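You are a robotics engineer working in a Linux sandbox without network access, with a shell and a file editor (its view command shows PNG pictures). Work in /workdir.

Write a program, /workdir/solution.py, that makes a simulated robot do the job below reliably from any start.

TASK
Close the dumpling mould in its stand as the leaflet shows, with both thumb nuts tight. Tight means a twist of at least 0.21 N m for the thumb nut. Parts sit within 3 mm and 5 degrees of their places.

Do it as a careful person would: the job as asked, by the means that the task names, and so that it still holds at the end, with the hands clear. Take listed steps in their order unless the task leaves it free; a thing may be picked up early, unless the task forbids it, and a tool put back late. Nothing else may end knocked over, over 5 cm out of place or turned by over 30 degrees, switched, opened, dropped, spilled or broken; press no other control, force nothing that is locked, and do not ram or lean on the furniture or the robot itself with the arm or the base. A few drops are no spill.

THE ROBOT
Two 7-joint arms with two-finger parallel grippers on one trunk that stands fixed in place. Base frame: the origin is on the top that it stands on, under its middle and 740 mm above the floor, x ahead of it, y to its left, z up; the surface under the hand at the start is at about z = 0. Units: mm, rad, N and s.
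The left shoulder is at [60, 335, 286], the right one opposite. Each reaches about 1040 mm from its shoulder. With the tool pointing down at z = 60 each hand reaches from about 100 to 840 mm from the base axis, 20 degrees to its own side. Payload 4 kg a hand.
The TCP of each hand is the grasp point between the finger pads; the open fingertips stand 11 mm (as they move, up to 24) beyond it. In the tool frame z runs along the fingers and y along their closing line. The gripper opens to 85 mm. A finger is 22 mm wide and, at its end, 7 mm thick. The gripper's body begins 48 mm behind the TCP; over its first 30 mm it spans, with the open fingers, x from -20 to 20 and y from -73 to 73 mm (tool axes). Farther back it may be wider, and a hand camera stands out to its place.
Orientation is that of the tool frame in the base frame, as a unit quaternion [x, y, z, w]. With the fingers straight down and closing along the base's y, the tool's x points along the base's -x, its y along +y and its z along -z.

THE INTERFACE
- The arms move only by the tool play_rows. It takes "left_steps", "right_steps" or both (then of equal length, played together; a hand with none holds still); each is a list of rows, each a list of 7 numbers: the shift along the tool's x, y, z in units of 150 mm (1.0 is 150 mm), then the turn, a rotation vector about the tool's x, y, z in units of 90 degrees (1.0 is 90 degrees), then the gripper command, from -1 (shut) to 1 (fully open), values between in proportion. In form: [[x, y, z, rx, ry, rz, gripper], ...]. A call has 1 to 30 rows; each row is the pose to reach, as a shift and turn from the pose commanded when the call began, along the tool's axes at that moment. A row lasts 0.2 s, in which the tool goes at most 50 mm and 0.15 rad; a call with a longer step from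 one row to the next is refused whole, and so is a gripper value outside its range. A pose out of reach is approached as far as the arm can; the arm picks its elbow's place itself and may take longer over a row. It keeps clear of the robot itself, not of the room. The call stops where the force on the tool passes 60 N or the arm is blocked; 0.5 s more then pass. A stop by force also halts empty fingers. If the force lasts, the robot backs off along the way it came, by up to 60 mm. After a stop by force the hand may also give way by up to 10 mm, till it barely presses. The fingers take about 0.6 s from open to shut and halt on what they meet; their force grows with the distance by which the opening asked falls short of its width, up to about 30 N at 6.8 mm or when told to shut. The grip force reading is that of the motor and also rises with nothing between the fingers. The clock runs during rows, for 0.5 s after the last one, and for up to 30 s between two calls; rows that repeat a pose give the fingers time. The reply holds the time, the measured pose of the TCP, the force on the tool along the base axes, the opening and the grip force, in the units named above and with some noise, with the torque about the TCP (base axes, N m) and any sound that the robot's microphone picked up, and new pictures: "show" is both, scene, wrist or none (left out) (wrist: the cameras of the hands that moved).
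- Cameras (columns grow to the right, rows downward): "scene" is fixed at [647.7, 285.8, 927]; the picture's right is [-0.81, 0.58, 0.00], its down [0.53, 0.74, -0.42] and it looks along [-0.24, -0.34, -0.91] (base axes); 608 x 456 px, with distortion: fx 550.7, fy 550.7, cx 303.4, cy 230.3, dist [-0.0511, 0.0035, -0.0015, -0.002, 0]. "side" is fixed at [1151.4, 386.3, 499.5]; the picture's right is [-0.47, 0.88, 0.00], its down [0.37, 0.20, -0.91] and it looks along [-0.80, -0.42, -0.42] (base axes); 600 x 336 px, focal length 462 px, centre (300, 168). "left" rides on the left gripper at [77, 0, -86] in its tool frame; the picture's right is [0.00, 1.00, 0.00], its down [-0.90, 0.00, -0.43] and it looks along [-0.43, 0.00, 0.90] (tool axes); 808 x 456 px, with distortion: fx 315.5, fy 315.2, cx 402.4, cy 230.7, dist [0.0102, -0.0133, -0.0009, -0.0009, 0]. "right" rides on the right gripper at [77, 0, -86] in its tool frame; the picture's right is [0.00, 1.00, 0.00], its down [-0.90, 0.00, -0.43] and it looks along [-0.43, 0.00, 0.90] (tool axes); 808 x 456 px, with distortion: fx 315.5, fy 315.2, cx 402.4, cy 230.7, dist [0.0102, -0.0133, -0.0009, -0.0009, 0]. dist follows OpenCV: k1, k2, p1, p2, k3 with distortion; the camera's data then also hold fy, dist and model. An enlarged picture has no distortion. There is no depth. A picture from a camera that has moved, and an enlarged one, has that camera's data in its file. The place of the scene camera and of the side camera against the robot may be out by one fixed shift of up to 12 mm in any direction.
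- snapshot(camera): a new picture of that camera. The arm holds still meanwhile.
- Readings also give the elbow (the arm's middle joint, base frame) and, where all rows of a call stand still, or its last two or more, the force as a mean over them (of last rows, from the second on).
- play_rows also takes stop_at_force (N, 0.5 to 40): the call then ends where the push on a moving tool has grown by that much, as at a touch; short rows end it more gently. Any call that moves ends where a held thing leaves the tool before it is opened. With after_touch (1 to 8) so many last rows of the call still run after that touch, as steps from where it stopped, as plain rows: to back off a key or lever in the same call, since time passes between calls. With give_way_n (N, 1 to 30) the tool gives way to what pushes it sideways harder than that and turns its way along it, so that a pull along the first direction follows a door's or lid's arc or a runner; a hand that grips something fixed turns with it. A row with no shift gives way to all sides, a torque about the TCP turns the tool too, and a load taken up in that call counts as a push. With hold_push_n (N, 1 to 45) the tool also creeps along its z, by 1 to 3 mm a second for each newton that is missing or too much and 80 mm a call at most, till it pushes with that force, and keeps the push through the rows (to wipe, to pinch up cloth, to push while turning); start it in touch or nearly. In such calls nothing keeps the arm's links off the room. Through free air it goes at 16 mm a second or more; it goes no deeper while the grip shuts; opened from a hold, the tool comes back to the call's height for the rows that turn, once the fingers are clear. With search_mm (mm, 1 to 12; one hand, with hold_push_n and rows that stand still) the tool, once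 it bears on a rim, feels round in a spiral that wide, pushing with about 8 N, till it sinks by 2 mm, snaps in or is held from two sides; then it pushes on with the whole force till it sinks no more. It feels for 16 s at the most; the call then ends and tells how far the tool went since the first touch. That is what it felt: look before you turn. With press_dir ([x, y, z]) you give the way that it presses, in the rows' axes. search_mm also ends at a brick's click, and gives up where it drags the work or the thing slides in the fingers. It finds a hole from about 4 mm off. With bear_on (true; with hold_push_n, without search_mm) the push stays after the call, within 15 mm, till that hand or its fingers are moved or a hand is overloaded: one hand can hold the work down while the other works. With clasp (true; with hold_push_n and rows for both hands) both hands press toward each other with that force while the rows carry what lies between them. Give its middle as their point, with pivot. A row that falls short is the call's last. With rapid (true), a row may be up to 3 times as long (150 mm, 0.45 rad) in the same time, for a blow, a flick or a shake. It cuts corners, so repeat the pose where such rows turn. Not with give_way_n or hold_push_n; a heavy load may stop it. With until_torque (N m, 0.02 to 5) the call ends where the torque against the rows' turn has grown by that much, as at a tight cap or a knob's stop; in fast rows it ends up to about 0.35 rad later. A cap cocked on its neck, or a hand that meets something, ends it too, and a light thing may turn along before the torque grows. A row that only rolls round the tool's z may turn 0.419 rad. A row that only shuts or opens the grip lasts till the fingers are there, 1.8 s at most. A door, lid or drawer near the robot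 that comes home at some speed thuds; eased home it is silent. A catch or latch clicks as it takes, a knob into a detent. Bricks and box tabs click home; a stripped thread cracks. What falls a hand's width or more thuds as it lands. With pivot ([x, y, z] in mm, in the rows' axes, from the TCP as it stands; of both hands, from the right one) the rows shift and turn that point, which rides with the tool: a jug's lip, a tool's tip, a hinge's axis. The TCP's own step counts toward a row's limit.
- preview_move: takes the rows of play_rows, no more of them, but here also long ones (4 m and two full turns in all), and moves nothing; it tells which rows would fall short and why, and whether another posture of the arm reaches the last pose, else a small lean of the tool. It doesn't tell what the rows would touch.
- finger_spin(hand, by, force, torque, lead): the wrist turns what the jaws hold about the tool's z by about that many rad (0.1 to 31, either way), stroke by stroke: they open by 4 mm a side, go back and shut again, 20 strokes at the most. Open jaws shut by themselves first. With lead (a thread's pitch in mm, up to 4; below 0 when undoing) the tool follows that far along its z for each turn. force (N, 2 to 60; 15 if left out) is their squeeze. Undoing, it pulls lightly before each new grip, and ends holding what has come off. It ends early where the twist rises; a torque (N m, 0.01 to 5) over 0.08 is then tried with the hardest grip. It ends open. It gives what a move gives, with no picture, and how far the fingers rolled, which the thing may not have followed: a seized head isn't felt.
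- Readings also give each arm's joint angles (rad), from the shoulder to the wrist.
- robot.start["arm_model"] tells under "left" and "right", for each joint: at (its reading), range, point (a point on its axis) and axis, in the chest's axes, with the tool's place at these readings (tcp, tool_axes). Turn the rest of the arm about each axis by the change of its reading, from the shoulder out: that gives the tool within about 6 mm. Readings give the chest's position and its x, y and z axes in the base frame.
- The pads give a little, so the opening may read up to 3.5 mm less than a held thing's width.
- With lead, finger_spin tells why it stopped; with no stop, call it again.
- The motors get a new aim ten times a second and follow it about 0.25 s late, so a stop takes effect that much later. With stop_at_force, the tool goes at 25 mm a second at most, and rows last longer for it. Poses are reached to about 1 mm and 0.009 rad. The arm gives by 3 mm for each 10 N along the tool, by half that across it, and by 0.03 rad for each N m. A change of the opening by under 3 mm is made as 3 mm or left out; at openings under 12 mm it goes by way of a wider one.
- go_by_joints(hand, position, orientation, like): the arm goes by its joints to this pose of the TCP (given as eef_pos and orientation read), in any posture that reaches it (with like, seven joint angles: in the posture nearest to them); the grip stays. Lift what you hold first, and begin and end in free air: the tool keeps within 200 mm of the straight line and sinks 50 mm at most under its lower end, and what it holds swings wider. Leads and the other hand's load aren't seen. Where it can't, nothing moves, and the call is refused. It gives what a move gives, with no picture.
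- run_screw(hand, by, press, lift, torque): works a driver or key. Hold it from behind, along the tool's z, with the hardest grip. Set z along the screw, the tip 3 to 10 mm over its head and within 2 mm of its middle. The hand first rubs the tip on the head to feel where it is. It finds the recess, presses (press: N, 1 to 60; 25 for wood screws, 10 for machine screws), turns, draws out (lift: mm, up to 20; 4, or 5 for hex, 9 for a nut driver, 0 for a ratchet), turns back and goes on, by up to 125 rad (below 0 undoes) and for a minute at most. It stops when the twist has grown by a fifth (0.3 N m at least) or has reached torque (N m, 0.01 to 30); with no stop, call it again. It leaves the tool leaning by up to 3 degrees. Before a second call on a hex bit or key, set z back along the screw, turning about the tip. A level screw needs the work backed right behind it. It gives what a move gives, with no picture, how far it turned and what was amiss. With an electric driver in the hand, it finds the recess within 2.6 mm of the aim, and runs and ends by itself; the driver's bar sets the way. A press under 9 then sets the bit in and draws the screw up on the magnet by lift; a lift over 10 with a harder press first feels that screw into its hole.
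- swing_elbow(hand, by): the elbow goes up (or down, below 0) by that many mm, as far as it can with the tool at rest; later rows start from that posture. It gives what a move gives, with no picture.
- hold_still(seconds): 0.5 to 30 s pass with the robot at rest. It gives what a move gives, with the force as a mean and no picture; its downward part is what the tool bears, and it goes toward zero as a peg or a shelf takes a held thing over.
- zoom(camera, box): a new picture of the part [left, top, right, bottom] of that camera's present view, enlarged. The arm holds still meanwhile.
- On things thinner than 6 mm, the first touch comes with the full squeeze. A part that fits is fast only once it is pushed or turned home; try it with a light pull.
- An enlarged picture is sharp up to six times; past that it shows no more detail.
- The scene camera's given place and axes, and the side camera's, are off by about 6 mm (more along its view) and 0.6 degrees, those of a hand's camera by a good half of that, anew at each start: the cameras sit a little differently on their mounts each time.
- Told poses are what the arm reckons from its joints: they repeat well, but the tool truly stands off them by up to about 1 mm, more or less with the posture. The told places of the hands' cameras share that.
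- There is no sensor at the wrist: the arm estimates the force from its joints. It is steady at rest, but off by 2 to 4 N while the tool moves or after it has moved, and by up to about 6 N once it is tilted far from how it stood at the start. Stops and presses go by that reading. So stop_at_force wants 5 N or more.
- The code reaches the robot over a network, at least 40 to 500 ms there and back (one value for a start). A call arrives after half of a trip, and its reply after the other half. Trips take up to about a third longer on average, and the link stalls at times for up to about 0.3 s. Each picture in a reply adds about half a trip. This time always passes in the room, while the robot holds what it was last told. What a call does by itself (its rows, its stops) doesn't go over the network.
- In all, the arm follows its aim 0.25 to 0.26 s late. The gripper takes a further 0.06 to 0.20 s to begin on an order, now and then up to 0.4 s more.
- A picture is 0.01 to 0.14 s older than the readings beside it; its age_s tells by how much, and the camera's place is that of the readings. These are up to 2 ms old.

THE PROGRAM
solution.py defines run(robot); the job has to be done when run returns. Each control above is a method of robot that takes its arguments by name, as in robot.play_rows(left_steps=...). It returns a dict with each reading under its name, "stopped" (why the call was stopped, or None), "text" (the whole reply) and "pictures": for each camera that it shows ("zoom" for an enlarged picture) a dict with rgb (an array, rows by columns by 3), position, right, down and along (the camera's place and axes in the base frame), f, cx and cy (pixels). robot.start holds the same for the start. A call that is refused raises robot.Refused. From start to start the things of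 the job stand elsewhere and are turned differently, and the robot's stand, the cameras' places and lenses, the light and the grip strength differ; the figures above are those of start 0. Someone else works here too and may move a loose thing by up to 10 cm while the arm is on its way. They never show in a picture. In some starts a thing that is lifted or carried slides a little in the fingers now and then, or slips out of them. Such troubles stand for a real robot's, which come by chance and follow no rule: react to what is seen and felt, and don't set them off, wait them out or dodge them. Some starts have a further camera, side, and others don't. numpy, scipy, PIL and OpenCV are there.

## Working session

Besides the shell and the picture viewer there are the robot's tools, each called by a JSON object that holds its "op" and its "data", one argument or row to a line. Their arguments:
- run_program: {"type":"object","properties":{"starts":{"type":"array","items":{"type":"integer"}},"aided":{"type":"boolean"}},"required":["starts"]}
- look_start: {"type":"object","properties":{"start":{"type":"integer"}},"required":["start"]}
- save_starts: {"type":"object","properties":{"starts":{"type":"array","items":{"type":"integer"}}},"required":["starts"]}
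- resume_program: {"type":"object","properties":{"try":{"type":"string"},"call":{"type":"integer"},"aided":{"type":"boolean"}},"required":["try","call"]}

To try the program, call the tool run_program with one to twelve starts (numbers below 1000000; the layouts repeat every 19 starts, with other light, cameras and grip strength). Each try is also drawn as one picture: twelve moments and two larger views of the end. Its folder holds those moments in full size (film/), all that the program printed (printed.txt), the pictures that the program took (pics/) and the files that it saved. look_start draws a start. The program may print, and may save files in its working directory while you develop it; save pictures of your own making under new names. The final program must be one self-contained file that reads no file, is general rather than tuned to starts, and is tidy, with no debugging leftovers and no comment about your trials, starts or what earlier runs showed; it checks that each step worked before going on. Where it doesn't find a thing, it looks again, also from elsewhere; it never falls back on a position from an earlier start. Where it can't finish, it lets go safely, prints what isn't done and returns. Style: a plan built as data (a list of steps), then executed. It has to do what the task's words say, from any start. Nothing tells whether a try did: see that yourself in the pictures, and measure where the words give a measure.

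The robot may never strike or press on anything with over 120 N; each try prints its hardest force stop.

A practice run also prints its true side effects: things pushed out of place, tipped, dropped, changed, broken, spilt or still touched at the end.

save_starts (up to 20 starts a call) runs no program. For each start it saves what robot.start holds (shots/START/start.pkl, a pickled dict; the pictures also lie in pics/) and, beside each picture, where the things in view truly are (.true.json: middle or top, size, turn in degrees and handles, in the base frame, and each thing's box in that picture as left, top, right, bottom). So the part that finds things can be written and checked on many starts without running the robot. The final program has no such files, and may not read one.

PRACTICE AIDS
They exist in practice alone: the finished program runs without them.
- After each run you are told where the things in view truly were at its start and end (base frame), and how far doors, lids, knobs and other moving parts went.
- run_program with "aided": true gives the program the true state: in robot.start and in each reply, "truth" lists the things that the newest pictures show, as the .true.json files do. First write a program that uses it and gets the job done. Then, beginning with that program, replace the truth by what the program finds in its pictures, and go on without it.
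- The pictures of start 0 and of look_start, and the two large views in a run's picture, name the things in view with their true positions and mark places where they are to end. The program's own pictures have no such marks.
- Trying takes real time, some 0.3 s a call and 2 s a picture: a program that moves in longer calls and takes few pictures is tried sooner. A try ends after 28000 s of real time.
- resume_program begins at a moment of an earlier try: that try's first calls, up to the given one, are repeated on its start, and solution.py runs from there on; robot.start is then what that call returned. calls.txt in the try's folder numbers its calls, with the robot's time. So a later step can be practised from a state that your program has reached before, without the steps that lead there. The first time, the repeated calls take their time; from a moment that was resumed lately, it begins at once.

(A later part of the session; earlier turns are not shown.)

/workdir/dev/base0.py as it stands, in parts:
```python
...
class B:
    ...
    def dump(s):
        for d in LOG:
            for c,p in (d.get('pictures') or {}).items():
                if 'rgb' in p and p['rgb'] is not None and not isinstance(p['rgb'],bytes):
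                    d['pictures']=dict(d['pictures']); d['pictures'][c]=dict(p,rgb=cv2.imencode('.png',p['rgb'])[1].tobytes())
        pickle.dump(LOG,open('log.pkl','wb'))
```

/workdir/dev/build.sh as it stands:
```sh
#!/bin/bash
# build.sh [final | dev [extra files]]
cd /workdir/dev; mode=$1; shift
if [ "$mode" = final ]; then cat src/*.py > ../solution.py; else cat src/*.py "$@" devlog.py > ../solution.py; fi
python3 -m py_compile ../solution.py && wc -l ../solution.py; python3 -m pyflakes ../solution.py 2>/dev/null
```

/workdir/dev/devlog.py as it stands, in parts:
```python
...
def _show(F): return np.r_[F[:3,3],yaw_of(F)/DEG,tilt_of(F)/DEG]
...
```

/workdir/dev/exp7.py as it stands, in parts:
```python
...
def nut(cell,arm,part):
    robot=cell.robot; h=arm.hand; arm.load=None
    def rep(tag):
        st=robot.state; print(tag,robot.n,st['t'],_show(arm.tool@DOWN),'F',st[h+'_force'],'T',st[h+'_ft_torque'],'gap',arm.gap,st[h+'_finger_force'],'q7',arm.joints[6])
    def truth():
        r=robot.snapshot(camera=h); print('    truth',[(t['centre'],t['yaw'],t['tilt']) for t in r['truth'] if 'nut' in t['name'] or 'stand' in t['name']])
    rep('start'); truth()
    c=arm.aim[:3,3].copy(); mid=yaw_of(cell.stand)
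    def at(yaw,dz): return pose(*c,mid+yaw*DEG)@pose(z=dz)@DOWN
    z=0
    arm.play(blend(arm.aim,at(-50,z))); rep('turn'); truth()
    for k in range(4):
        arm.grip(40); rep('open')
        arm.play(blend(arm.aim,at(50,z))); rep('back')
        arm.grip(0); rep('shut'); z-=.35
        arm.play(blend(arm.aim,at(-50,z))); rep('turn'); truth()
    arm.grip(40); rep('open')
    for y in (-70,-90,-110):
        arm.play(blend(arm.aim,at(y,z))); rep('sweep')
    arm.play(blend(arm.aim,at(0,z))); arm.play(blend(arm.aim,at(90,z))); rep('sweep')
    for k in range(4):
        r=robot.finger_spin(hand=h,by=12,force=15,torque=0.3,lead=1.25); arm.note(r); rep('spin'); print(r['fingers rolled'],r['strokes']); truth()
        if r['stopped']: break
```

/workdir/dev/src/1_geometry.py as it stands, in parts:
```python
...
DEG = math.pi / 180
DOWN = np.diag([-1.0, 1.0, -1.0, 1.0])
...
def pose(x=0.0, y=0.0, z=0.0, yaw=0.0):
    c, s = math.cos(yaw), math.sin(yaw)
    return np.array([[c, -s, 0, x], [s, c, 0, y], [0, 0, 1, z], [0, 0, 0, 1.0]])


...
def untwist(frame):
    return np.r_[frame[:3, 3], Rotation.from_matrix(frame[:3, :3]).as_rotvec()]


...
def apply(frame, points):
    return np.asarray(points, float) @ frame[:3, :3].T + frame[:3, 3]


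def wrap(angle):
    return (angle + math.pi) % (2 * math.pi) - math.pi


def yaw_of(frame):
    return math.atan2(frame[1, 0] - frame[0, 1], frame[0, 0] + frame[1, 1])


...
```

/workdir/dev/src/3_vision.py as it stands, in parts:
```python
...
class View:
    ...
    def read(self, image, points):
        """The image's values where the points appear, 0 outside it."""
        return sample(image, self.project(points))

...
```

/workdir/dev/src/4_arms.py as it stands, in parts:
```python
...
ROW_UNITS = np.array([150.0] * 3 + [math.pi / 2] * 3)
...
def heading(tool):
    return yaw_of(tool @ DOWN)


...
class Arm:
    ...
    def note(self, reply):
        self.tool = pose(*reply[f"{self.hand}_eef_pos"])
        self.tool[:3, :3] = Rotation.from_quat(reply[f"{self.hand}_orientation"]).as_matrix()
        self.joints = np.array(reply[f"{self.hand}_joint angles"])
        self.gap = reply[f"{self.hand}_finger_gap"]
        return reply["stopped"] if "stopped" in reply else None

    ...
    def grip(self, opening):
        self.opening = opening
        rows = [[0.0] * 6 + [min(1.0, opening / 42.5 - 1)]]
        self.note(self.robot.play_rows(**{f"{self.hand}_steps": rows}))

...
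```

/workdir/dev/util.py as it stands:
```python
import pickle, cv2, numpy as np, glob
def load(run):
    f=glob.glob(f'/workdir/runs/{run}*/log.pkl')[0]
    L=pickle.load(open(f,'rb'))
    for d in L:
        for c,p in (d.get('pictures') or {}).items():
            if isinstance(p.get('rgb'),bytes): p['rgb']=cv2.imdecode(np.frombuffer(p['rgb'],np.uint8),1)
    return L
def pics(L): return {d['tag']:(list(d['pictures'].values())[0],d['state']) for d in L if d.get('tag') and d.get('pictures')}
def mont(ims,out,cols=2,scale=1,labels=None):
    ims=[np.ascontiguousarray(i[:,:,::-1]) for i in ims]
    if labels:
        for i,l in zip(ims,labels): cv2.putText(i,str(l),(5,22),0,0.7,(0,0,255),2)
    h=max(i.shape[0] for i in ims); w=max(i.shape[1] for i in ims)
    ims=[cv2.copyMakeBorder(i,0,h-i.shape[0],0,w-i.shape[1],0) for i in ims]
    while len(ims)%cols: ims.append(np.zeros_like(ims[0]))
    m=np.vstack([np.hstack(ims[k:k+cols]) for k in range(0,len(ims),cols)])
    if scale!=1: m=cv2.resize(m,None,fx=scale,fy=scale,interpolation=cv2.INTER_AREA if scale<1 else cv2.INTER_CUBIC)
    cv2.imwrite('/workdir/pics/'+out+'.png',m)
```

{"op": "resume_program", "data": {
  "try": "009_start16",
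  "call": 111,
  "aided": true
}}

```text
start 16: the program crashed; ended at 146 s after 0 calls; force stops 0; side effects: mm nut1 is still touched; picture: runs/010_start16/film.png
truly, at the start (base frame, mm): mould stand middle [426.0, 44.0, 41.0], turned 102.0 degrees; pink mould half middle [406.0, 225.0, 26.0], turned -173.0 degrees; blue mould half middle [406.0, -126.0, 26.0], turned -26.0 degrees; funnel plate middle [449.0, 370.0, 16.0], turned 4.0 degrees; thumb nut middle [227.0, 68.0, 9.0], turned -22.0 degrees; thumb nut middle [285.0, 79.0, 9.0], turned 94.0 degrees; leaflet middle [663.0, 114.0, 133.0], turned -94.0 degrees
truly, at the end (base frame, mm): mould stand middle [426.0, 44.0, 41.0], turned 102.0 degrees; pink mould half middle [428.0, 32.0, 40.0], turned 102.0 degrees; blue mould half middle [423.0, 56.0, 40.0], turned -78.0 degrees; funnel plate middle [426.0, 44.0, 82.0], turned 102.0 degrees; thumb nut middle [227.0, 68.0, 9.0], turned -22.0 degrees; thumb nut middle [436.0, -7.0, 88.0], turned 135.0 degrees; leaflet middle [663.0, 114.0, 133.0], turned -94.0 degrees
) -> None at [427.8   42.3  145.2  115.48   0.23] q7 0.32 gap 85.1
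  [9 t15] sight_stand(_) -> Fit([429.06  43.91   4.93 101.7    0.19] q0.82 n273) 
  [10 t18] travel(left) -> None at [429.    44.6  145.2  166.79   0.26] q7 -0.44 gap 85.1
  [11 t18] sight_stand(_) -> Fit([428.09  46.28   4.51 101.64   0.31] q0.80 n265) 
  [11 t18] calibrate(left) -> None [ 1.39 -1.14  4.73] [-0.08  0.26  0.12] [426.28  44.06   0.05 101.72   0.  ]
  [12 t20] travel(left) !! the left arm was stopped: it fell short of its goal
  [12 t20] inspect(pink half, [430.  230.    0.    7.2   0. ]) !! the left arm was stopped: it fell short of its goal
  [12 t20] place(pink half) !! the left arm was stopped: it fell short of its goal
TROUBLE the left arm was stopped: it fell short of its goal
  [12 t20] recover() -> None 
cpu 1 calls 12
Traceback (most recent call last):
  File "solution.py", line 1277, in run
    try: _run(_SPY[0])
         ~~~~^^^^^^^^^
  File "solution.py", line 1182, in run
    cell.place(part); break
    ~~~~~~~~~~^^^^^^
  File "solution.py", line 1257, in g
    try: r=f(self,*a,**k)
           ~^^^^^^^^^^^^^
  File "solution.py", line 1139, in place
    arm = self.fetch(part)
  File "solution.py", line 1077, in fetch
    frame = self.find(part.shape)
  File "solution.py", line 953, in find
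    frame = self.inspect(shape, guess)
  File "solution.py", line 1257, in g
    try: r=f(self,*a,**k)
           ~^^^^^^^^^^^^^
  File "solution.py", line 933, in inspect
    self.travel(arm, self.viewpoints(arm, guess, yaws))
    ~~~~~~~~~~~^^^^^^^^^^^^^^^^^^^^^^^^^^^^^^^^^^^^^^^^
  File "solution.py", line 1257, in g
    try: r=f(self,*a,**k)
           ~^^^^^^^^^^^^^
  File "solution.py", line 853, in travel
    if arm.follow(route) > 1.0:
       ~~~~~~~~~~^^^^^^^
  File "solution.py", line 617, in follow
    stopped = self.play(poses)
  File "solution.py", line 603, in play
    stopped = self.note(self.robot.play_rows(**{f"{self.hand}_steps": rows + rows[-1:]}, **guards))
                        ~~~~~~~~~~~~~~~~~~~~^^^^^^^^^^^^^^^^^^^^^^^^^^^^^^^^^^^^^^^^^^^^^^^^^^^^^^
  File "solution.py", line 1225, in g
    d=s.old[s.n+1]; assert d['call']==name,(d['n'],d['call'],name)
                           ^^^^^^^^^^^^^^^
AssertionError: (13, 'snapshot', 'play_rows')
```

```bash
cd /workdir/dev; ls ../runs/009_start16/pics | head -8; python3 - <<'EOF'
import pickle,glob,cv2,numpy as np
f='/workdir/runs/009_start16/log.pkl'; L=pickle.load(open(f,'rb'))
P=sorted(glob.glob('/workdir/runs/009_start16/pics/*.png')); E=[d for d in L if d.get('pictures')]
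print(len(P),len(E))
P=P[-len(E):]
for p,d in zip(P,E):
    c=list(d['pictures'])[0]; im=cv2.imread(p)[:,:,::-1]; old=cv2.imdecode(np.frombuffer(d['pictures'][c]['rgb'],np.uint8),1)
    assert np.abs(im.astype(int)-old).mean()<4,(p,d['n'])
    d['pictures'][c]['rgb']=cv2.imencode('.png',im)[1].tobytes()
pickle.dump(L,open(f,'wb'))
EOF
```

```text
000_left.json
000_left.png
000_right.json
000_right.png
000_scene.json
000_scene.png
000_side.json
000_side.png
39 35
```

{"op": "resume_program", "data": {
  "try": "009_start16",
  "call": 111,
  "aided": true
}}

```text
start 16: the program ran to its end; ended at 268 s after 33 calls; force stops 0; side effects: none; picture: runs/011_start16/film.png
truly, at the start (base frame, mm): mould stand middle [426.0, 44.0, 41.0], turned 102.0 degrees; pink mould half middle [406.0, 225.0, 26.0], turned -173.0 degrees; blue mould half middle [406.0, -126.0, 26.0], turned -26.0 degrees; funnel plate middle [449.0, 370.0, 16.0], turned 4.0 degrees; thumb nut middle [227.0, 68.0, 9.0], turned -22.0 degrees; thumb nut middle [285.0, 79.0, 9.0], turned 94.0 degrees; leaflet middle [663.0, 114.0, 133.0], turned -94.0 degrees
truly, at the end (base frame, mm): mould stand middle [425.0, 44.0, 41.0], turned 102.0 degrees; pink mould half middle [428.0, 32.0, 40.0], turned 102.0 degrees; blue mould half middle [423.0, 56.0, 40.0], turned -78.0 degrees; funnel plate middle [427.0, 43.0, 82.0], turned 102.0 degrees; thumb nut middle [227.0, 68.0, 9.0], turned -22.0 degrees; thumb nut middle [436.0, -7.0, 84.0], turned 107.0 degrees; leaflet middle [663.0, 114.0, 133.0], turned -94.0 degrees
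urn 123 172.4 [436.1   -7.   108.    51.18   0.26] F [-1.0, -1.1, 2.5] T [-0.24, 0.08, -0.19] gap 30.0 41.7 q7 1.222
    truth [([426.0, 44.0, 41.0], 102.0, 0), ([227.0, 68.0, 9.0], -22.0, 0), ([436.0, -7.0, 87.0], -85.0, 0)]
open 125 173.7 [436.3   -5.8  108.    51.18   0.26] F [-0.1, 1.6, 0.7] T [-0.39, -0.06, -0.12] gap 40.7 0.1 q7 1.225
back 126 177.1 [436.3   -5.8  107.6  151.18   0.34] F [0.8, 0.9, -0.2] T [-0.02, 0.15, 0.03] gap 40.7 0.1 q7 -0.197
shut 127 178.2 [435.6   -7.2  107.7  151.04   0.41] F [-0.5, -1.5, 0.8] T [0.09, 0.1, -0.11] gap 30.0 41.7 q7 -0.195
turn 128 181.6 [435.9   -7.2  107.4   51.08   0.11] F [-0.2, -3.0, 0.0] T [0.12, 0.08, 0.02] gap 30.0 41.9 q7 1.225
    truth [([425.0, 44.0, 41.0], 102.0, 0), ([227.0, 68.0, 9.0], -22.0, 0), ([436.0, -7.0, 87.0], 175.0, 0)]
open 130 182.9 [436.4   -5.7  107.4   51.08   0.11] F [0.7, 0.1, -0.2] T [0.07, -0.06, -0.13] gap 39.9 0.0 q7 1.229
back 131 186.3 [436.5   -6.   107.3  151.04   0.36] F [-0.1, 1.1, -1.3] T [-0.05, -0.31, 0.05] gap 39.9 0.1 q7 -0.213
shut 132 187.4 [435.6   -7.3  107.9  151.04   0.36] F [-1.1, -0.4, -0.5] T [-0.3, -0.04, -0.03] gap 29.6 42.2 q7 -0.209
turn 133 190.8 [435.7   -7.2  107.5   51.03   0.16] F [0.3, -2.2, 0.7] T [-0.07, 0.25, -0.06] gap 29.6 41.4 q7 1.23
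    truth [([425.0, 44.0, 41.0], 102.0, 0), ([227.0, 68.0, 9.0], -22.0, 0), ([436.0, -7.0, 87.0], 74.0, 0)]
open 135 192.1 [436.6   -5.7  107.    51.03   0.16] F [1.0, 1.1, -0.2] T [-0.15, 0.13, -0.06] gap 39.9 0.1 q7 1.234
sweep 136 193.6 [435.    -8.   107.6   30.96   0.16] F [-1.1, -2.0, 0.9] T [-0.07, 0.27, -0.12] gap 39.5 0.0 q7 1.518
sweep 137 195.0 [435.8   -7.5  107.8   11.14   0.26] F [-0.3, -3.5, 0.1] T [0.05, -0.07, -0.24] gap 39.5 0.1 q7 1.808
sweep 138 196.4 [436.4   -7.1  107.6   -8.95   0.26] F [0.0, -3.3, 0.0] T [0.14, 0.02, 0.03] gap 39.5 0.1 q7 2.094
sweep 140 203.3 [ 436.5    -7.7   107.6  -168.64    0.11] F [0.0, -1.0, 0.6] T [-0.24, -0.2, -0.1] gap 39.5 0.1 q7 -0.784
spin 141 265.0 [436.1   -7.1  112.8   43.94   0.57] F [0.0, 1.3, 2.7] T [-0.23, -0.11, -0.09] gap 85.1 0.1 q7 1.3
12.008 5
    truth [([425.0, 44.0, 41.0], 102.0, 0), ([227.0, 68.0, 9.0], -22.0, 0), ([436.0, -7.0, 84.0], 107.0, 0)]
      [143] STOPPED the jaws are shut, and hold nothing
spin 143 267.9 [435.2   -6.4  117.5   43.9    0.67] F [0.9, 0.9, 1.9] T [-0.05, 0.09, -0.22] gap 0.0 32.6 q7 1.3
0.0 0
    truth [([425.0, 44.0, 41.0], 102.0, 0), ([227.0, 68.0, 9.0], -22.0, 0), ([436.0, -7.0, 84.0], 107.0, 0)]
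cpu 7 calls 144
```

```bash
cd /workdir; grep -A22 "live from" runs/011_start16/printed.txt | cut -c1-200; cd dev; python3 - <<'EOF'
from util import *
L=load('011')
E=[d for d in L if d.get('pictures') and d['n']>110]
print([d['n'] for d in E])
mont([list(d['pictures'].values())[0]['rgb'][100:456,200:620] for d in E],'a',3,1.2,[d['n'] for d in E])
print([d['text'] for d in L if d['call']=='finger_spin'][0][-300:])
EOF
```

```text
======== live from here
start 111 145.1 [436.2   -6.   109.5   71.45   0.26] F [0.7, 1.6, 3.6] T [0.11, 0.29, 0.05] gap 30.0 41.9 q7 0.929
    truth [([426.0, 44.0, 41.0], 102.0, 0), ([227.0, 68.0, 9.0], -22.0, 0), ([436.0, -7.0, 88.0], 135.0, 0)]
turn 113 153.3 [436.9   -6.   109.3   51.08   0.11] F [0.2, 0.8, 2.7] T [0.02, -0.05, 0.19] gap 30.0 41.5 q7 1.236
    truth [([426.0, 44.0, 41.0], 102.0, 0), ([227.0, 68.0, 9.0], -22.0, 0), ([436.0, -7.0, 88.0], 115.0, 0)]
open 115 154.6 [436.7   -6.2  108.3   51.08   0.  ] F [1.0, 0.3, -0.1] T [0.07, 0.11, -0.09] gap 39.9 0.1 q7 1.236
back 116 158.1 [436.1   -6.3  108.1  151.18   0.26] F [1.9, 0.9, 1.2] T [-0.08, 0.17, -0.04] gap 39.9 0.0 q7 -0.206
shut 117 159.1 [435.8   -6.9  108.5  151.04   0.23] F [0.9, -0.7, 1.7] T [-0.22, 0.24, -0.08] gap 29.6 42.6 q7 -0.204
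turn 118 162.6 [436.1   -6.9  108.2   51.08   0.11] F [2.7, -3.5, 0.6] T [-0.19, 0.51, -0.04] gap 29.6 41.6 q7 1.239
    truth [([426.0, 44.0, 41.0], 102.0, 0), ([227.0, 68.0, 9.0], -22.0, 0), ([436.0, -7.0, 88.0], 15.0, 0)]
open 120 164.0 [436.2   -5.7  108.2   51.08   0.11] F [2.4, 0.3, 0.6] T [-0.05, 0.07, -0.16] gap 39.9 0.1 q7 1.239
back 121 167.4 [435.7   -6.   108.2  151.18   0.26] F [-0.1, 0.9, 1.9] T [-0.1, -0.03, -0.25] gap 39.9 0.0 q7 -0.201
shut 122 168.9 [435.6   -7.   108.3  151.15   0.26] F [-1.1, -0.6, 1.6] T [-0.24, -0.12, -0.16] gap 30.0 42.1 q7 -0.201
turn 123 172.4 [436.1   -7.   108.    51.18   0.26] F [-1.0, -1.1, 2.5] T [-0.24, 0.08, -0.19] gap 30.0 41.7 q7 1.222
    truth [([426.0, 44.0, 41.0], 102.0, 0), ([227.0, 68.0, 9.0], -22.0, 0), ([436.0, -7.0, 87.0], -85.0, 0)]
open 125 173.7 [436.3   -5.8  108.    51.18   0.26] F [-0.1, 1.6, 0.7] T [-0.39, -0.06, -0.12] gap 40.7 0.1 q7 1.225
back 126 177.1 [436.3   -5.8  107.6  151.18   0.34] F [0.8, 0.9, -0.2] T [-0.02, 0.15, 0.03] gap 40.7 0.1 q7 -0.197
shut 127 178.2 [435.6   -7.2  107.7  151.04   0.41] F [-0.5, -1.5, 0.8] T [0.09, 0.1, -0.11] gap 30.0 41.7 q7 -0.195
turn 128 181.6 [435.9   -7.2  107.4   51.08   0.11] F [-0.2, -3.0, 0.0] T [0.12, 0.08, 0.02] gap 30.0 41.9 q7 1.225
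    truth [([425.0, 44.0, 41.0], 102.0, 0), ([227.0, 68.0, 9.0], -22.0, 0), ([436.0, -7.0, 87.0], 175.0, 0)]
open 130 182.9 [436.4   -5.7  107.4   51.08   0.11] F [0.7, 0.1, -0.2] T [0.07, -0.06, -0.13] gap 39.9 0.0 q7 1.229
back 131 186.3 [436.5   -6.   107.3  151.04   0.36] F [-0.1, 1.1, -1.3] T [-0.05, -0.31, 0.05] gap 39.9 0.1 q7 -0.213
shut 132 187.4 [435.6   -7.3  107.9  151.04   0.36] F [-1.1, -0.4, -0.5] T [-0.3, -0.04, -0.03] gap 29.6 42.2 q7 -0.209
[111, 112, 114, 119, 124, 129, 134, 142, 144]
0.03, -0.04]
right_finger_gap: 85.1
right_finger_force: 0.1
right_joint angles: [-0.925, -0.017, -0.244, 1.641, -0.005, 1.511, 2.777]
right_elbow: [50.0, -326.2, 706.9]
chest position: [0.0, 0.0, 285.9]
chest axes: [[1.0, 0.0, 0.0], [0.0, 1.0, 0.0], [0.0, 0.0, 1.0]]
fingers rolled: 12.008
strokes: 5
```

View /workdir/pics/a.png

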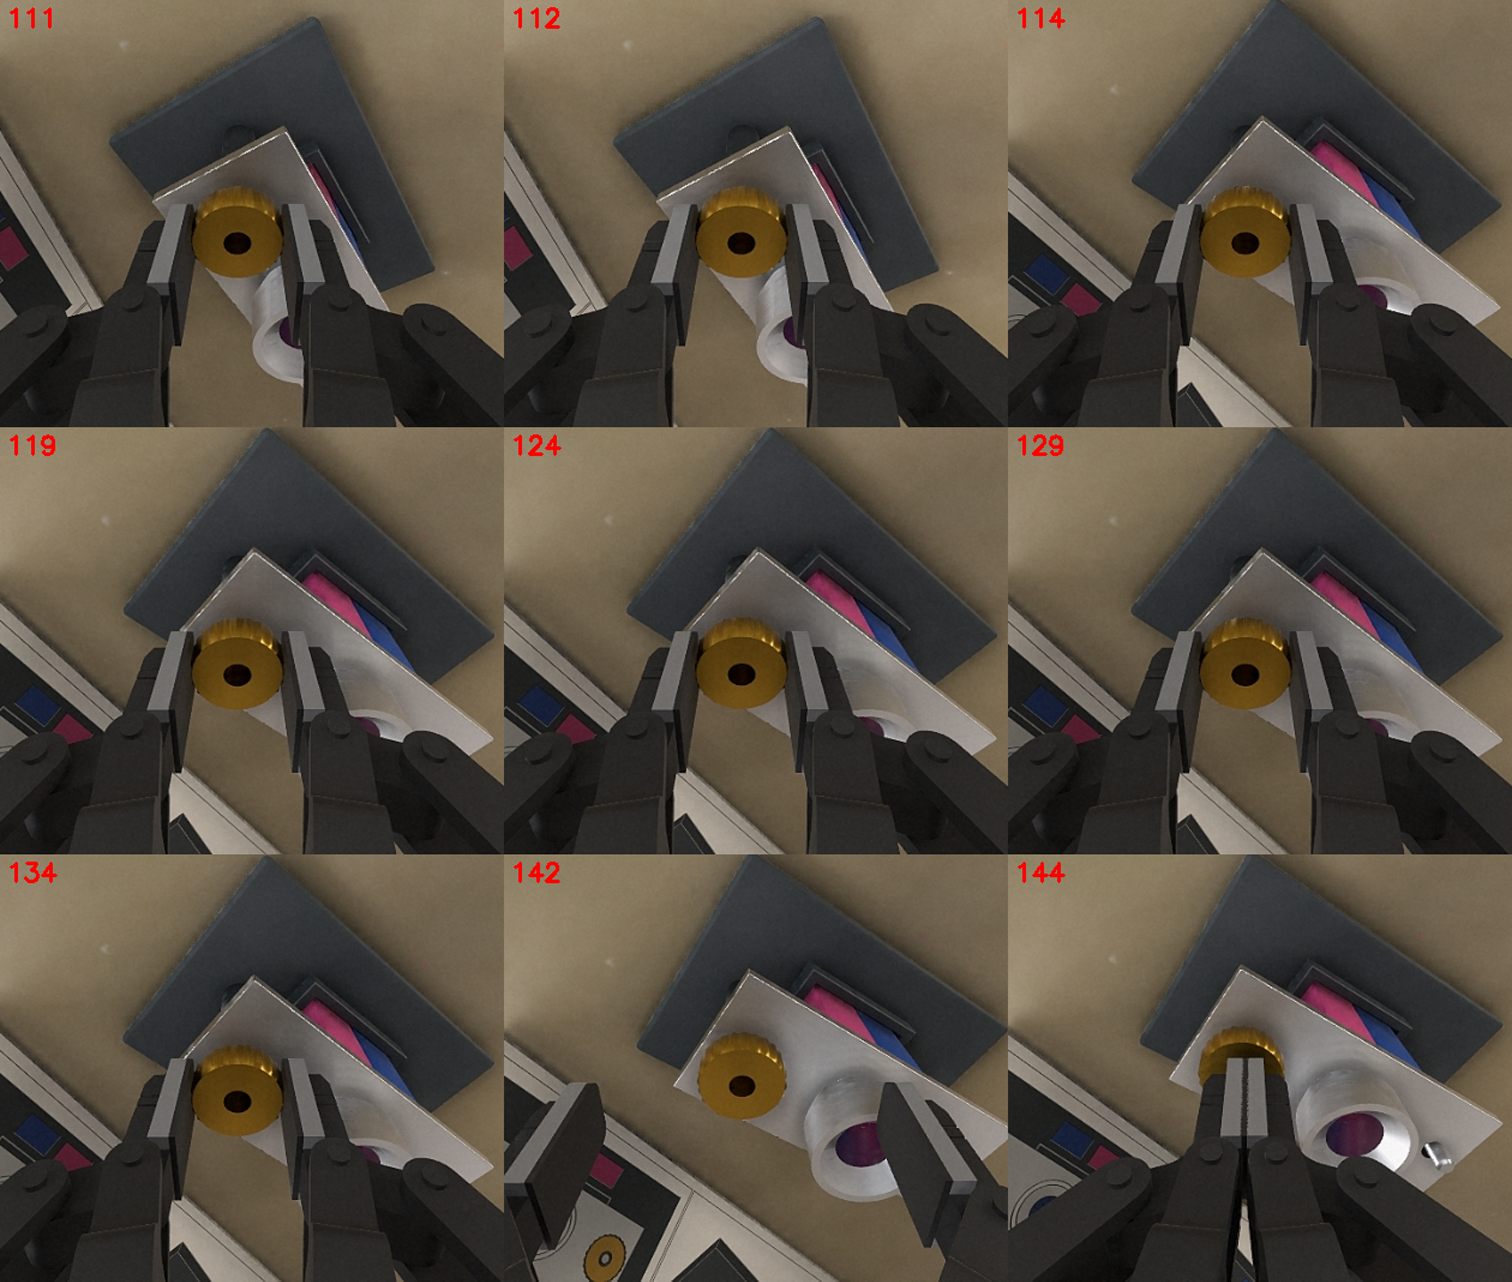

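```bash
cd /workdir/dev; python3 - <<'EOF'
s=open('exp7.py').read()
s=s[:s.index("    rep('start'); truth()")]
s+='''    c=np.r_[apply(cell.stand,(-52,0,0))[:2],arm.aim[2,3]]; mid=yaw_of(cell.stand); print(c,arm.aim[:3,3])
    def at(yaw,dz): return pose(*c,mid+yaw*DEG)@pose(z=dz)@DOWN
    def rows(poses,gaps,**kw):
        R=[[*(untwist(inv(arm.aim)@p)/ROW_UNITS).tolist(),g/42.5-1] for p,g in zip(poses,gaps)]
        st=arm.note(robot.play_rows(**{h+'_steps':R},**kw)); arm.aim=poses[-1] if not st else poses[-1]@pose(yaw=yaw_of(inv(poses[-1])@arm.tool)); arm.opening=gaps[-1]; return st
    def roll(a,rate): n=math.ceil(abs(a)/rate); return [arm.aim@pose(yaw=a*k/n) for k in range(1,n+1)]
    def back(dz,to=55):
        P=roll(wrap(heading(arm.aim)-mid-to*DEG),0.4); end=at(to,dz)
        rows([arm.aim]+P+[end,end],[39]*(len(P)+2)+[0])
    def mean(n=8):
        T=[]
        for _ in range(n):
            r=robot.hold_still(seconds=0.5); arm.note(r); T.append(r[h+'_ft_torque'][2])
        return np.array(T)
    P=roll(wrap(heading(arm.aim)-mid+55*DEG),0.4); rows(P,[0]*len(P)); z=0
    for k in range(26):
        z-=0.38; back(z); t0=robot.state[h+'_ft_torque'][2]
        P=roll(110*DEG,0.4 if k<15 else 0.12); st=rows(P,[0]*len(P),until_torque=0.15); rep(f'stroke {k} t0 {t0}')
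        if k%4==0 or k>15: truth()
        if st and k>14: break
    print('held',mean(),robot.hold_still(seconds=2)['text'])
    arm.grip(39); print('open',mean(),_show(arm.tool@DOWN)); truth()
    back(z,40); T=mean(); print('shut',T,T.mean(),_show(arm.tool@DOWN)); truth()
    for k in range(16):
        rows(roll(0.05,1),[0]); T=mean(5); print(k,T,'%.2f'%T.mean(),_show(arm.tool@DOWN),arm.joints[6]); truth()
    arm.grip(39); print('open',mean(),_show(arm.tool@DOWN)); truth()
'''
open('exp7.py','w').write(s)
EOF
./build.sh dev exp7.py
```

```text
1289 ../solution.py
```

{"op": "resume_program", "data": {
  "try": "009_start16",
  "call": 111,
  "aided": true
}}

```text
start 16: the program ran to its end; ended at 390 s after 188 calls; force stops 0; side effects: none; picture: runs/012_start16/film.png
truly, at the start (base frame, mm): mould stand middle [426.0, 44.0, 41.0], turned 102.0 degrees; pink mould half middle [406.0, 225.0, 26.0], turned -173.0 degrees; blue mould half middle [406.0, -126.0, 26.0], turned -26.0 degrees; funnel plate middle [449.0, 370.0, 16.0], turned 4.0 degrees; thumb nut middle [227.0, 68.0, 9.0], turned -22.0 degrees; thumb nut middle [285.0, 79.0, 9.0], turned 94.0 degrees; leaflet middle [663.0, 114.0, 133.0], turned -94.0 degrees
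truly, at the end (base frame, mm): mould stand middle [426.0, 44.0, 41.0], turned 102.0 degrees; pink mould half middle [429.0, 32.0, 40.0], turned 102.0 degrees; blue mould half middle [423.0, 57.0, 40.0], turned -78.0 degrees; funnel plate middle [426.0, 44.0, 82.0], turned 102.0 degrees; thumb nut middle [227.0, 68.0, 9.0], turned -22.0 degrees; thumb nut middle [437.0, -7.0, 84.0], turned -71.0 degrees; leaflet middle [663.0, 114.0, 133.0], turned -94.0 degrees
9 -0.09] -0.09 [436.6   -7.6  102.2  127.13   1.75] 0.433
    truth [([426.0, 44.0, 41.0], 102.0, 0), ([227.0, 68.0, 9.0], -22.0, 0), ([437.0, -7.0, 84.0], -39.0, 0)]
5 [-0.14 -0.14 -0.16 -0.15 -0.14] -0.15 [436.6   -7.7  102.2  124.05   1.73] 0.476
    truth [([426.0, 44.0, 41.0], 102.0, 0), ([227.0, 68.0, 9.0], -22.0, 0), ([437.0, -7.0, 84.0], -42.0, 0)]
6 [-0.07 -0.06  0.02 -0.02 -0.03] -0.03 [436.6   -7.7  102.2  121.18   1.85] 0.513
    truth [([426.0, 44.0, 41.0], 102.0, 0), ([227.0, 68.0, 9.0], -22.0, 0), ([437.0, -7.0, 84.0], -45.0, 0)]
7 [-0.19 -0.21 -0.2  -0.23 -0.22] -0.21 [436.6   -7.7  102.1  118.51   1.62] 0.555
    truth [([426.0, 44.0, 41.0], 102.0, 0), ([227.0, 68.0, 9.0], -22.0, 0), ([437.0, -7.0, 84.0], -48.0, 0)]
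8 [-0.28 -0.13 -0.13 -0.15 -0.18] -0.17 [436.8   -7.9  102.   115.67   1.83] 0.59
    truth [([426.0, 44.0, 41.0], 102.0, 0), ([227.0, 68.0, 9.0], -22.0, 0), ([437.0, -7.0, 84.0], -51.0, 0)]
9 [-0.06 -0.06 -0.06 -0.07 -0.08] -0.07 [436.7   -7.8  101.9  112.43   1.61] 0.639
    truth [([426.0, 44.0, 41.0], 102.0, 0), ([227.0, 68.0, 9.0], -22.0, 0), ([437.0, -7.0, 84.0], -54.0, 0)]
10 [-0.05 -0.06 -0.05 -0.06 -0.05] -0.05 [436.7   -7.9  101.9  109.54   1.72] 0.695
    truth [([426.0, 44.0, 41.0], 102.0, 0), ([227.0, 68.0, 9.0], -22.0, 0), ([437.0, -7.0, 84.0], -57.0, 0)]
11 [-0.19 -0.18 -0.17 -0.18 -0.17] -0.18 [436.7   -7.9  101.8  106.67   1.83] 0.735
    truth [([426.0, 44.0, 41.0], 102.0, 0), ([227.0, 68.0, 9.0], -22.0, 0), ([437.0, -7.0, 84.0], -59.0, 0)]
12 [-0.12 -0.13 -0.14 -0.12 -0.14] -0.13 [436.7   -7.9  101.8  103.9    1.83] 0.775
    truth [([426.0, 44.0, 41.0], 102.0, 0), ([227.0, 68.0, 9.0], -22.0, 0), ([437.0, -7.0, 84.0], -62.0, 0)]
13 [-0.12 -0.12 -0.2  -0.13 -0.06] -0.13 [436.6   -7.9  101.8  101.28   1.95] 0.81
    truth [([426.0, 44.0, 41.0], 102.0, 0), ([227.0, 68.0, 9.0], -22.0, 0), ([437.0, -7.0, 84.0], -65.0, 0)]
14 [-0.24 -0.24 -0.24 -0.25 -0.23] -0.24 [436.7   -7.9  101.8   98.44   1.72] 0.852
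    truth [([426.0, 44.0, 41.0], 102.0, 0), ([227.0, 68.0, 9.0], -22.0, 0), ([437.0, -7.0, 84.0], -68.0, 0)]
15 [-0.08 -0.07 -0.08 -0.09 -0.1 ] -0.08 [436.6   -8.1  101.8   95.59   2.11] 0.885
    truth [([426.0, 44.0, 41.0], 102.0, 0), ([227.0, 68.0, 9.0], -22.0, 0), ([437.0, -7.0, 84.0], -70.0, 0)]
open [-0.15 -0.16 -0.16 -0.16 -0.17 -0.16 -0.17 -0.17] [437.2   -8.2  102.3   95.11   2.29]
    truth [([426.0, 44.0, 41.0], 102.0, 0), ([227.0, 68.0, 9.0], -22.0, 0), ([437.0, -7.0, 84.0], -71.0, 0)]
cpu 7 calls 299
```

```bash
cd /workdir; grep -A200 "live from" runs/012_start16/printed.txt | cut -c1-200
```

```text
======== live from here
[436.89  -6.61 108.59] [436.13  -5.79 108.59]
      [114] STOPPED stopped in row 3 (left hand): the torque grew by the amount asked; the commanded pose is now the measured one
stroke 0 t0 -0.13 114 157.3 [436.6   -8.2  108.4  122.2    0.41] F [1.2, 0.3, 1.7] T [0.03, 0.1, -0.1] gap 30.0 42.0 q7 0.62
    truth [([426.0, 44.0, 41.0], 102.0, 0), ([227.0, 68.0, 9.0], -22.0, 0), ([436.0, -7.0, 88.0], 76.0, 0)]
stroke 1 t0 -0.07 117 162.8 [435.    -8.1  107.5   46.16   0.36] F [-4.6, 4.0, 0.1] T [-0.38, -0.02, -0.15] gap 29.6 41.6 q7 1.264
stroke 2 t0 0.07 119 168.8 [435.3   -8.   107.7   46.16   0.36] F [-2.3, 4.0, 0.3] T [-0.17, 0.08, 0.01] gap 30.0 41.9 q7 1.241
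stroke 3 t0 -0.07 121 175.0 [435.3   -7.7  107.2   46.31   0.16] F [-2.9, 2.5, -0.3] T [-0.08, -0.02, -0.01] gap 30.0 42.2 q7 1.216
stroke 4 t0 -0.15 123 181.3 [435.5   -8.   107.    46.41   0.26] F [-1.9, 2.1, 0.3] T [0.13, -0.02, -0.12] gap 29.6 41.8 q7 1.196
    truth [([426.0, 44.0, 41.0], 102.0, 0), ([227.0, 68.0, 9.0], -22.0, 0), ([436.0, -7.0, 86.0], -5.0, 0)]
      [126] STOPPED stopped in row 3 (left hand): the torque grew by the amount asked; the commanded pose is now the measured one
stroke 5 t0 -0.18 126 186.4 [436.9   -8.4  106.2  123.38   0.83] F [1.0, 2.3, -0.7] T [-0.17, -0.09, -0.08] gap 30.0 41.7 q7 0.499
stroke 6 t0 -0.11 128 191.0 [435.7   -7.9  105.5   46.05   0.57] F [-4.5, 2.2, 0.7] T [-0.23, -0.02, -0.14] gap 30.0 42.4 q7 1.175
      [130] STOPPED stopped in row 3 (left hand): the torque grew by the amount asked; the commanded pose is now the measured one
stroke 7 t0 -0.16 130 196.4 [436.8   -8.2  105.4  112.84   1.17] F [0.0, 0.5, -0.6] T [-0.01, -0.09, 0.14] gap 29.6 41.5 q7 0.567
stroke 8 t0 -0.07 132 200.9 [435.6   -7.5  104.2   45.69   1.23] F [-1.9, 1.1, 0.7] T [-0.15, -0.02, 0.06] gap 29.6 42.4 q7 1.124
    truth [([426.0, 44.0, 41.0], 102.0, 0), ([227.0, 68.0, 9.0], -22.0, 0), ([437.0, -7.0, 85.0], 56.0, 0)]
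      [135] STOPPED stopped in row 2 (left hand): the torque grew by the amount asked; the commanded pose is now the measured one
stroke 9 t0 -0.16 135 205.8 [437.1   -8.3  104.9  136.06   1.51] F [1.4, 0.6, 0.4] T [-0.09, -0.21, 0.0] gap 30.0 41.3 q7 0.319
      [137] STOPPED stopped in row 3 (left hand): the torque grew by the amount asked; the commanded pose is now the measured one
stroke 10 t0 -0.17 137 209.7 [436.6   -8.8  103.9  109.63   1.84] F [0.3, 1.6, 0.1] T [-0.23, -0.02, -0.12] gap 30.0 42.1 q7 0.527
stroke 11 t0 -0.04 139 214.5 [435.5   -8.   103.6   46.05   2.03] F [-3.9, 1.9, 0.8] T [-0.05, -0.4, -0.07] gap 30.0 42.1 q7 1.047
      [141] STOPPED stopped in row 2 (left hand): the torque grew by the amount asked; the commanded pose is now the measured one
stroke 12 t0 -0.16 141 219.8 [437.1   -8.3  103.6  136.06   2.08] F [2.0, 0.4, 0.6] T [-0.08, 0.11, -0.12] gap 30.0 42.6 q7 0.244
    truth [([426.0, 44.0, 41.0], 102.0, 0), ([227.0, 68.0, 9.0], -22.0, 0), ([437.0, -7.0, 85.0], -143.0, 0)]
stroke 13 t0 -0.1 144 224.7 [435.1   -8.5  102.7   46.05   2.11] F [-4.0, 0.9, 0.5] T [-0.16, 0.07, -0.07] gap 30.0 42.1 q7 1.019
stroke 14 t0 0.08 146 230.5 [435.3   -8.4  102.7   46.05   2.36] F [-3.3, 4.2, -0.8] T [0.06, -0.01, -0.02] gap 29.6 42.3 q7 0.995
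      [148] STOPPED stopped in row 5 (left hand): the torque grew by the amount asked; the commanded pose is now the measured one
stroke 15 t0 -0.08 148 236.4 [436.9   -7.9  102.4  136.82   1.96] F [0.9, 1.8, 1.2] T [-0.01, -0.16, -0.18] gap 30.0 41.6 q7 0.295
held [-0.17 -0.19 -0.2  -0.2  -0.2  -0.2  -0.19 -0.19] t: 248.2
left_eef_pos: [436.9, -7.8, 102.4]
left_orientation: [0.93, -0.368, 0.005, -0.016]
left_force: [0.4, 1.6, 1.4]
left_mean force: [0.5, 1.57, 1.31]
left_ft_torque: [-0.06, -0.1, -0.18]
left_finger_gap: 30.0
left_finger_force: 41.2
left_joint angles: [1.037, 0.712, 0.471, 1.597, -0.34, 0.918, 0.297]
left_elbow: [206.0, 94.1, 602.0]
right_eef_pos: [299.6, -519.7, 380.0]
right_orientation: [0.499, 0.866, -0.001, 0.003]
right_force: [0.5, 1.2, 0.7]
right_mean force: [0.39, 1.33, 0.63]
right_ft_torque: [-0.05, -0.02, -0.08]
right_finger_gap: 85.1
right_finger_force: 0.0
right_joint angles: [-0.927, -0.017, -0.246, 1.641, -0.005, 1.511, 2.777]
right_elbow: [50.0, -325.9, 707.2]
chest position: [0.0, 0.0, 285.9]
chest axes: [[1.0, 0.0, 0.0], [0.0, 1.0, 0.0], [0.0, 0.0, 1.0]]
open [-0.16 -0.15 -0.16 -0.17 -0.16 -0.18 -0.17 -0.17] [436.9   -7.8  102.3  136.82   1.92]
    truth [([426.0, 44.0, 41.0], 102.0, 0), ([227.0, 68.0, 9.0], -22.0, 0), ([437.0, -7.0, 84.0], -24.0, 0)]
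shut [0.04 0.05 0.04 0.05 0.06 0.06 0.06 0.06] 0.0525 [436.8   -7.6  102.4  141.1    1.64]
    truth [([426.0, 44.0, 41.0], 102.0, 0), ([227.0, 68.0, 9.0], -22.0, 0), ([437.0, -7.0, 84.0], -25.0, 0)]
0 [-0.06 -0.18 -0.13 -0.18 -0.15] -0.14 [436.7   -7.6  102.4  138.42   1.92] 0.272
    truth [([426.0, 44.0, 41.0], 102.0, 0), ([227.0, 68.0, 9.0], -22.0, 0), ([437.0, -7.0, 84.0], -27.0, 0)]
1 [-0.15 -0.13 -0.13 -0.13 -0.15] -0.14 [436.7   -7.6  102.4  135.59   1.7 ] 0.314
    truth [([426.0, 44.0, 41.0], 102.0, 0), ([227.0, 68.0, 9.0], -22.0, 0), ([437.0, -7.0, 84.0], -30.0, 0)]
2 [-0.21 -0.14 -0.06 -0.11 -0.03] -0.11 [436.7   -7.7  102.3  132.35   1.86] 0.356
    truth [([426.0, 44.0, 41.0], 102.0, 0), ([227.0, 68.0, 9.0], -22.0, 0), ([437.0, -7.0, 84.0], -34.0, 0)]
3 [-0.13 -0.13 -0.13 -0.15 -0.16] -0.14 [436.7   -7.7  102.3  129.95   1.75] 0.394
    truth [([426.0, 44.0, 41.0], 102.0, 0), ([227.0, 68.0, 9.0], -22.0, 0), ([437.0, -7.0, 84.0], -36.0, 0)]
4 [-0.08 -0.09 -0.09 -0.09 -0.09] -0.09 [436.6   -7.6  102.2  127.13   1.75] 0.433
    truth [([426.0, 44.0, 41.0], 102.0, 0), ([227.0, 68.0, 9.0], -22.0, 0), ([437.0, -7.0, 84.0], -39.0, 0)]
5 [-0.14 -0.14 -0.16 -0.15 -0.14] -0.15 [436.6   -7.7  102.2  124.05   1.73] 0.476
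    truth [([426.0, 44.0, 41.0], 102.0, 0), ([227.0, 68.0, 9.0], -22.0, 0), ([437.0, -7.0, 84.0], -42.0, 0)]
6 [-0.07 -0.06  0.02 -0.02 -0.03] -0.03 [436.6   -7.7  102.2  121.18   1.85] 0.513
    truth [([426.0, 44.0, 41.0], 102.0, 0), ([227.0, 68.0, 9.0], -22.0, 0), ([437.0, -7.0, 84.0], -45.0, 0)]
7 [-0.19 -0.21 -0.2  -0.23 -0.22] -0.21 [436.6   -7.7  102.1  118.51   1.62] 0.555
    truth [([426.0, 44.0, 41.0], 102.0, 0), ([227.0, 68.0, 9.0], -22.0, 0), ([437.0, -7.0, 84.0], -48.0, 0)]
8 [-0.28 -0.13 -0.13 -0.15 -0.18] -0.17 [436.8   -7.9  102.   115.67   1.83] 0.59
    truth [([426.0, 44.0, 41.0], 102.0, 0), ([227.0, 68.0, 9.0], -22.0, 0), ([437.0, -7.0, 84.0], -51.0, 0)]
9 [-0.06 -0.06 -0.06 -0.07 -0.08] -0.07 [436.7   -7.8  101.9  112.43   1.61] 0.639
    truth [([426.0, 44.0, 41.0], 102.0, 0), ([227.0, 68.0, 9.0], -22.0, 0), ([437.0, -7.0, 84.0], -54.0, 0)]
10 [-0.05 -0.06 -0.05 -0.06 -0.05] -0.05 [436.7   -7.9  101.9  109.54   1.72] 0.695
    truth [([426.0, 44.0, 41.0], 102.0, 0), ([227.0, 68.0, 9.0], -22.0, 0), ([437.0, -7.0, 84.0], -57.0, 0)]
11 [-0.19 -0.18 -0.17 -0.18 -0.17] -0.18 [436.7   -7.9  101.8  106.67   1.83] 0.735
    truth [([426.0, 44.0, 41.0], 102.0, 0), ([227.0, 68.0, 9.0], -22.0, 0), ([437.0, -7.0, 84.0], -59.0, 0)]
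12 [-0.12 -0.13 -0.14 -0.12 -0.14] -0.13 [436.7   -7.9  101.8  103.9    1.83] 0.775
    truth [([426.0, 44.0, 41.0], 102.0, 0), ([227.0, 68.0, 9.0], -22.0, 0), ([437.0, -7.0, 84.0], -62.0, 0)]
13 [-0.12 -0.12 -0.2  -0.13 -0.06] -0.13 [436.6   -7.9  101.8  101.28   1.95] 0.81
    truth [([426.0, 44.0, 41.0], 102.0, 0), ([227.0, 68.0, 9.0], -22.0, 0), ([437.0, -7.0, 84.0], -65.0, 0)]
14 [-0.24 -0.24 -0.24 -0.25 -0.23] -0.24 [436.7   -7.9  101.8   98.44   1.72] 0.852
    truth [([426.0, 44.0, 41.0], 102.0, 0), ([227.0, 68.0, 9.0], -22.0, 0), ([437.0, -7.0, 84.0], -68.0, 0)]
15 [-0.08 -0.07 -0.08 -0.09 -0.1 ] -0.08 [436.6   -8.1  101.8   95.59   2.11] 0.885
    truth [([426.0, 44.0, 41.0], 102.0, 0), ([227.0, 68.0, 9.0], -22.0, 0), ([437.0, -7.0, 84.0], -70.0, 0)]
open [-0.15 -0.16 -0.16 -0.16 -0.17 -0.16 -0.17 -0.17] [437.2   -8.2  102.3   95.11   2.29]
    truth [([426.0, 44.0, 41.0], 102.0, 0), ([227.0, 68.0, 9.0], -22.0, 0), ([437.0, -7.0, 84.0], -71.0, 0)]
cpu 7 calls 299
```

```bash
cd /workdir/dev; python3 - <<'EOF'
s=open('exp7.py').read()
s=s[:s.index("    c=np.r_[apply(cell.stand")]
s+='''    c=np.r_[apply(cell.stand,(-52,0,0))[:2],arm.aim[2,3]]; mid=yaw_of(cell.stand); print(c,arm.aim[:3,3])
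    def at(yaw,dz): return pose(*c,mid+yaw*DEG)@pose(z=dz)@DOWN
    def rows(poses,gaps,**kw):
        R=[[*(untwist(inv(arm.aim)@p)/ROW_UNITS).tolist(),g/42.5-1] for p,g in zip(poses,gaps)]
        st=arm.note(robot.play_rows(**{h+'_steps':R},**kw)); arm.aim=poses[-1] if not st else arm.tool; arm.opening=gaps[-1]; return st
    def roll(a,rate): n=math.ceil(abs(a)/rate); return [arm.aim@pose(yaw=a*k/n) for k in range(1,n+1)]
    def back(dz,to=55):
        P=roll(wrap(heading(arm.aim)-mid-to*DEG),0.4); end=at(to,dz)
        rows([arm.aim]+P+[end,end],[39]*(len(P)+2)+[0])
    P=roll(wrap(heading(arm.aim)-mid+55*DEG),0.4); rows(P,[0]*len(P)); z=0; total=25*DEG
    while total<32.5:
        z=-total*1.25/2/math.pi; back(z); t0=robot.state[h+'_ft_torque'][2]; y0=heading(arm.tool)
        P=roll(110*DEG,0.4); st=rows(P,[0]*len(P),until_torque=0.3); total+=wrap(y0-heading(arm.tool)); rep(f'stroke {total:.1f} t0 {t0}')
    truth(); y00=yaw_of(cell.stand); done=0
    for k in range(4):
        z=-total*1.25/2/math.pi; back(z); print('regrip',robot.n)
        for j in range(16):
            y0=heading(arm.tool); rows(roll(0.12,1),[0]); total+=wrap(y0-heading(arm.tool)); rep(f'step {total:.2f}')
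            if j%2==1:
                r=robot.snapshot(camera=h); T=[(t['centre'],t['yaw']) for t in r['truth'] if 'nut' in t['name'] or 'stand' in t['name']]; print('     truth',T)
                if T[0][1]<97: done=1; break
        if done: break
    arm.grip(39); rep('open'); truth()
    for push in (2,4,6):
        back(z+3); rows([pose(z=-push)@arm.aim],[0]); rep(f'push {push}')
        for j in range(8):
            rows(roll(0.04,1),[0]); rep('step')
            if j%4==3: truth()
        arm.grip(39); rep('open'); truth()
        r=robot.snapshot(camera=h); t=[t for t in r['truth'] if 'stand' in t['name']][0]
        c[:2]=[t['centre'][:2] for t in r['truth'] if 'nut' in t['name'] and t['centre'][2]>50][0]; mid=t['yaw']*DEG
'''
open('exp7.py','w').write(s)
EOF
./build.sh dev exp7.py
```

```text
1294 ../solution.py
```

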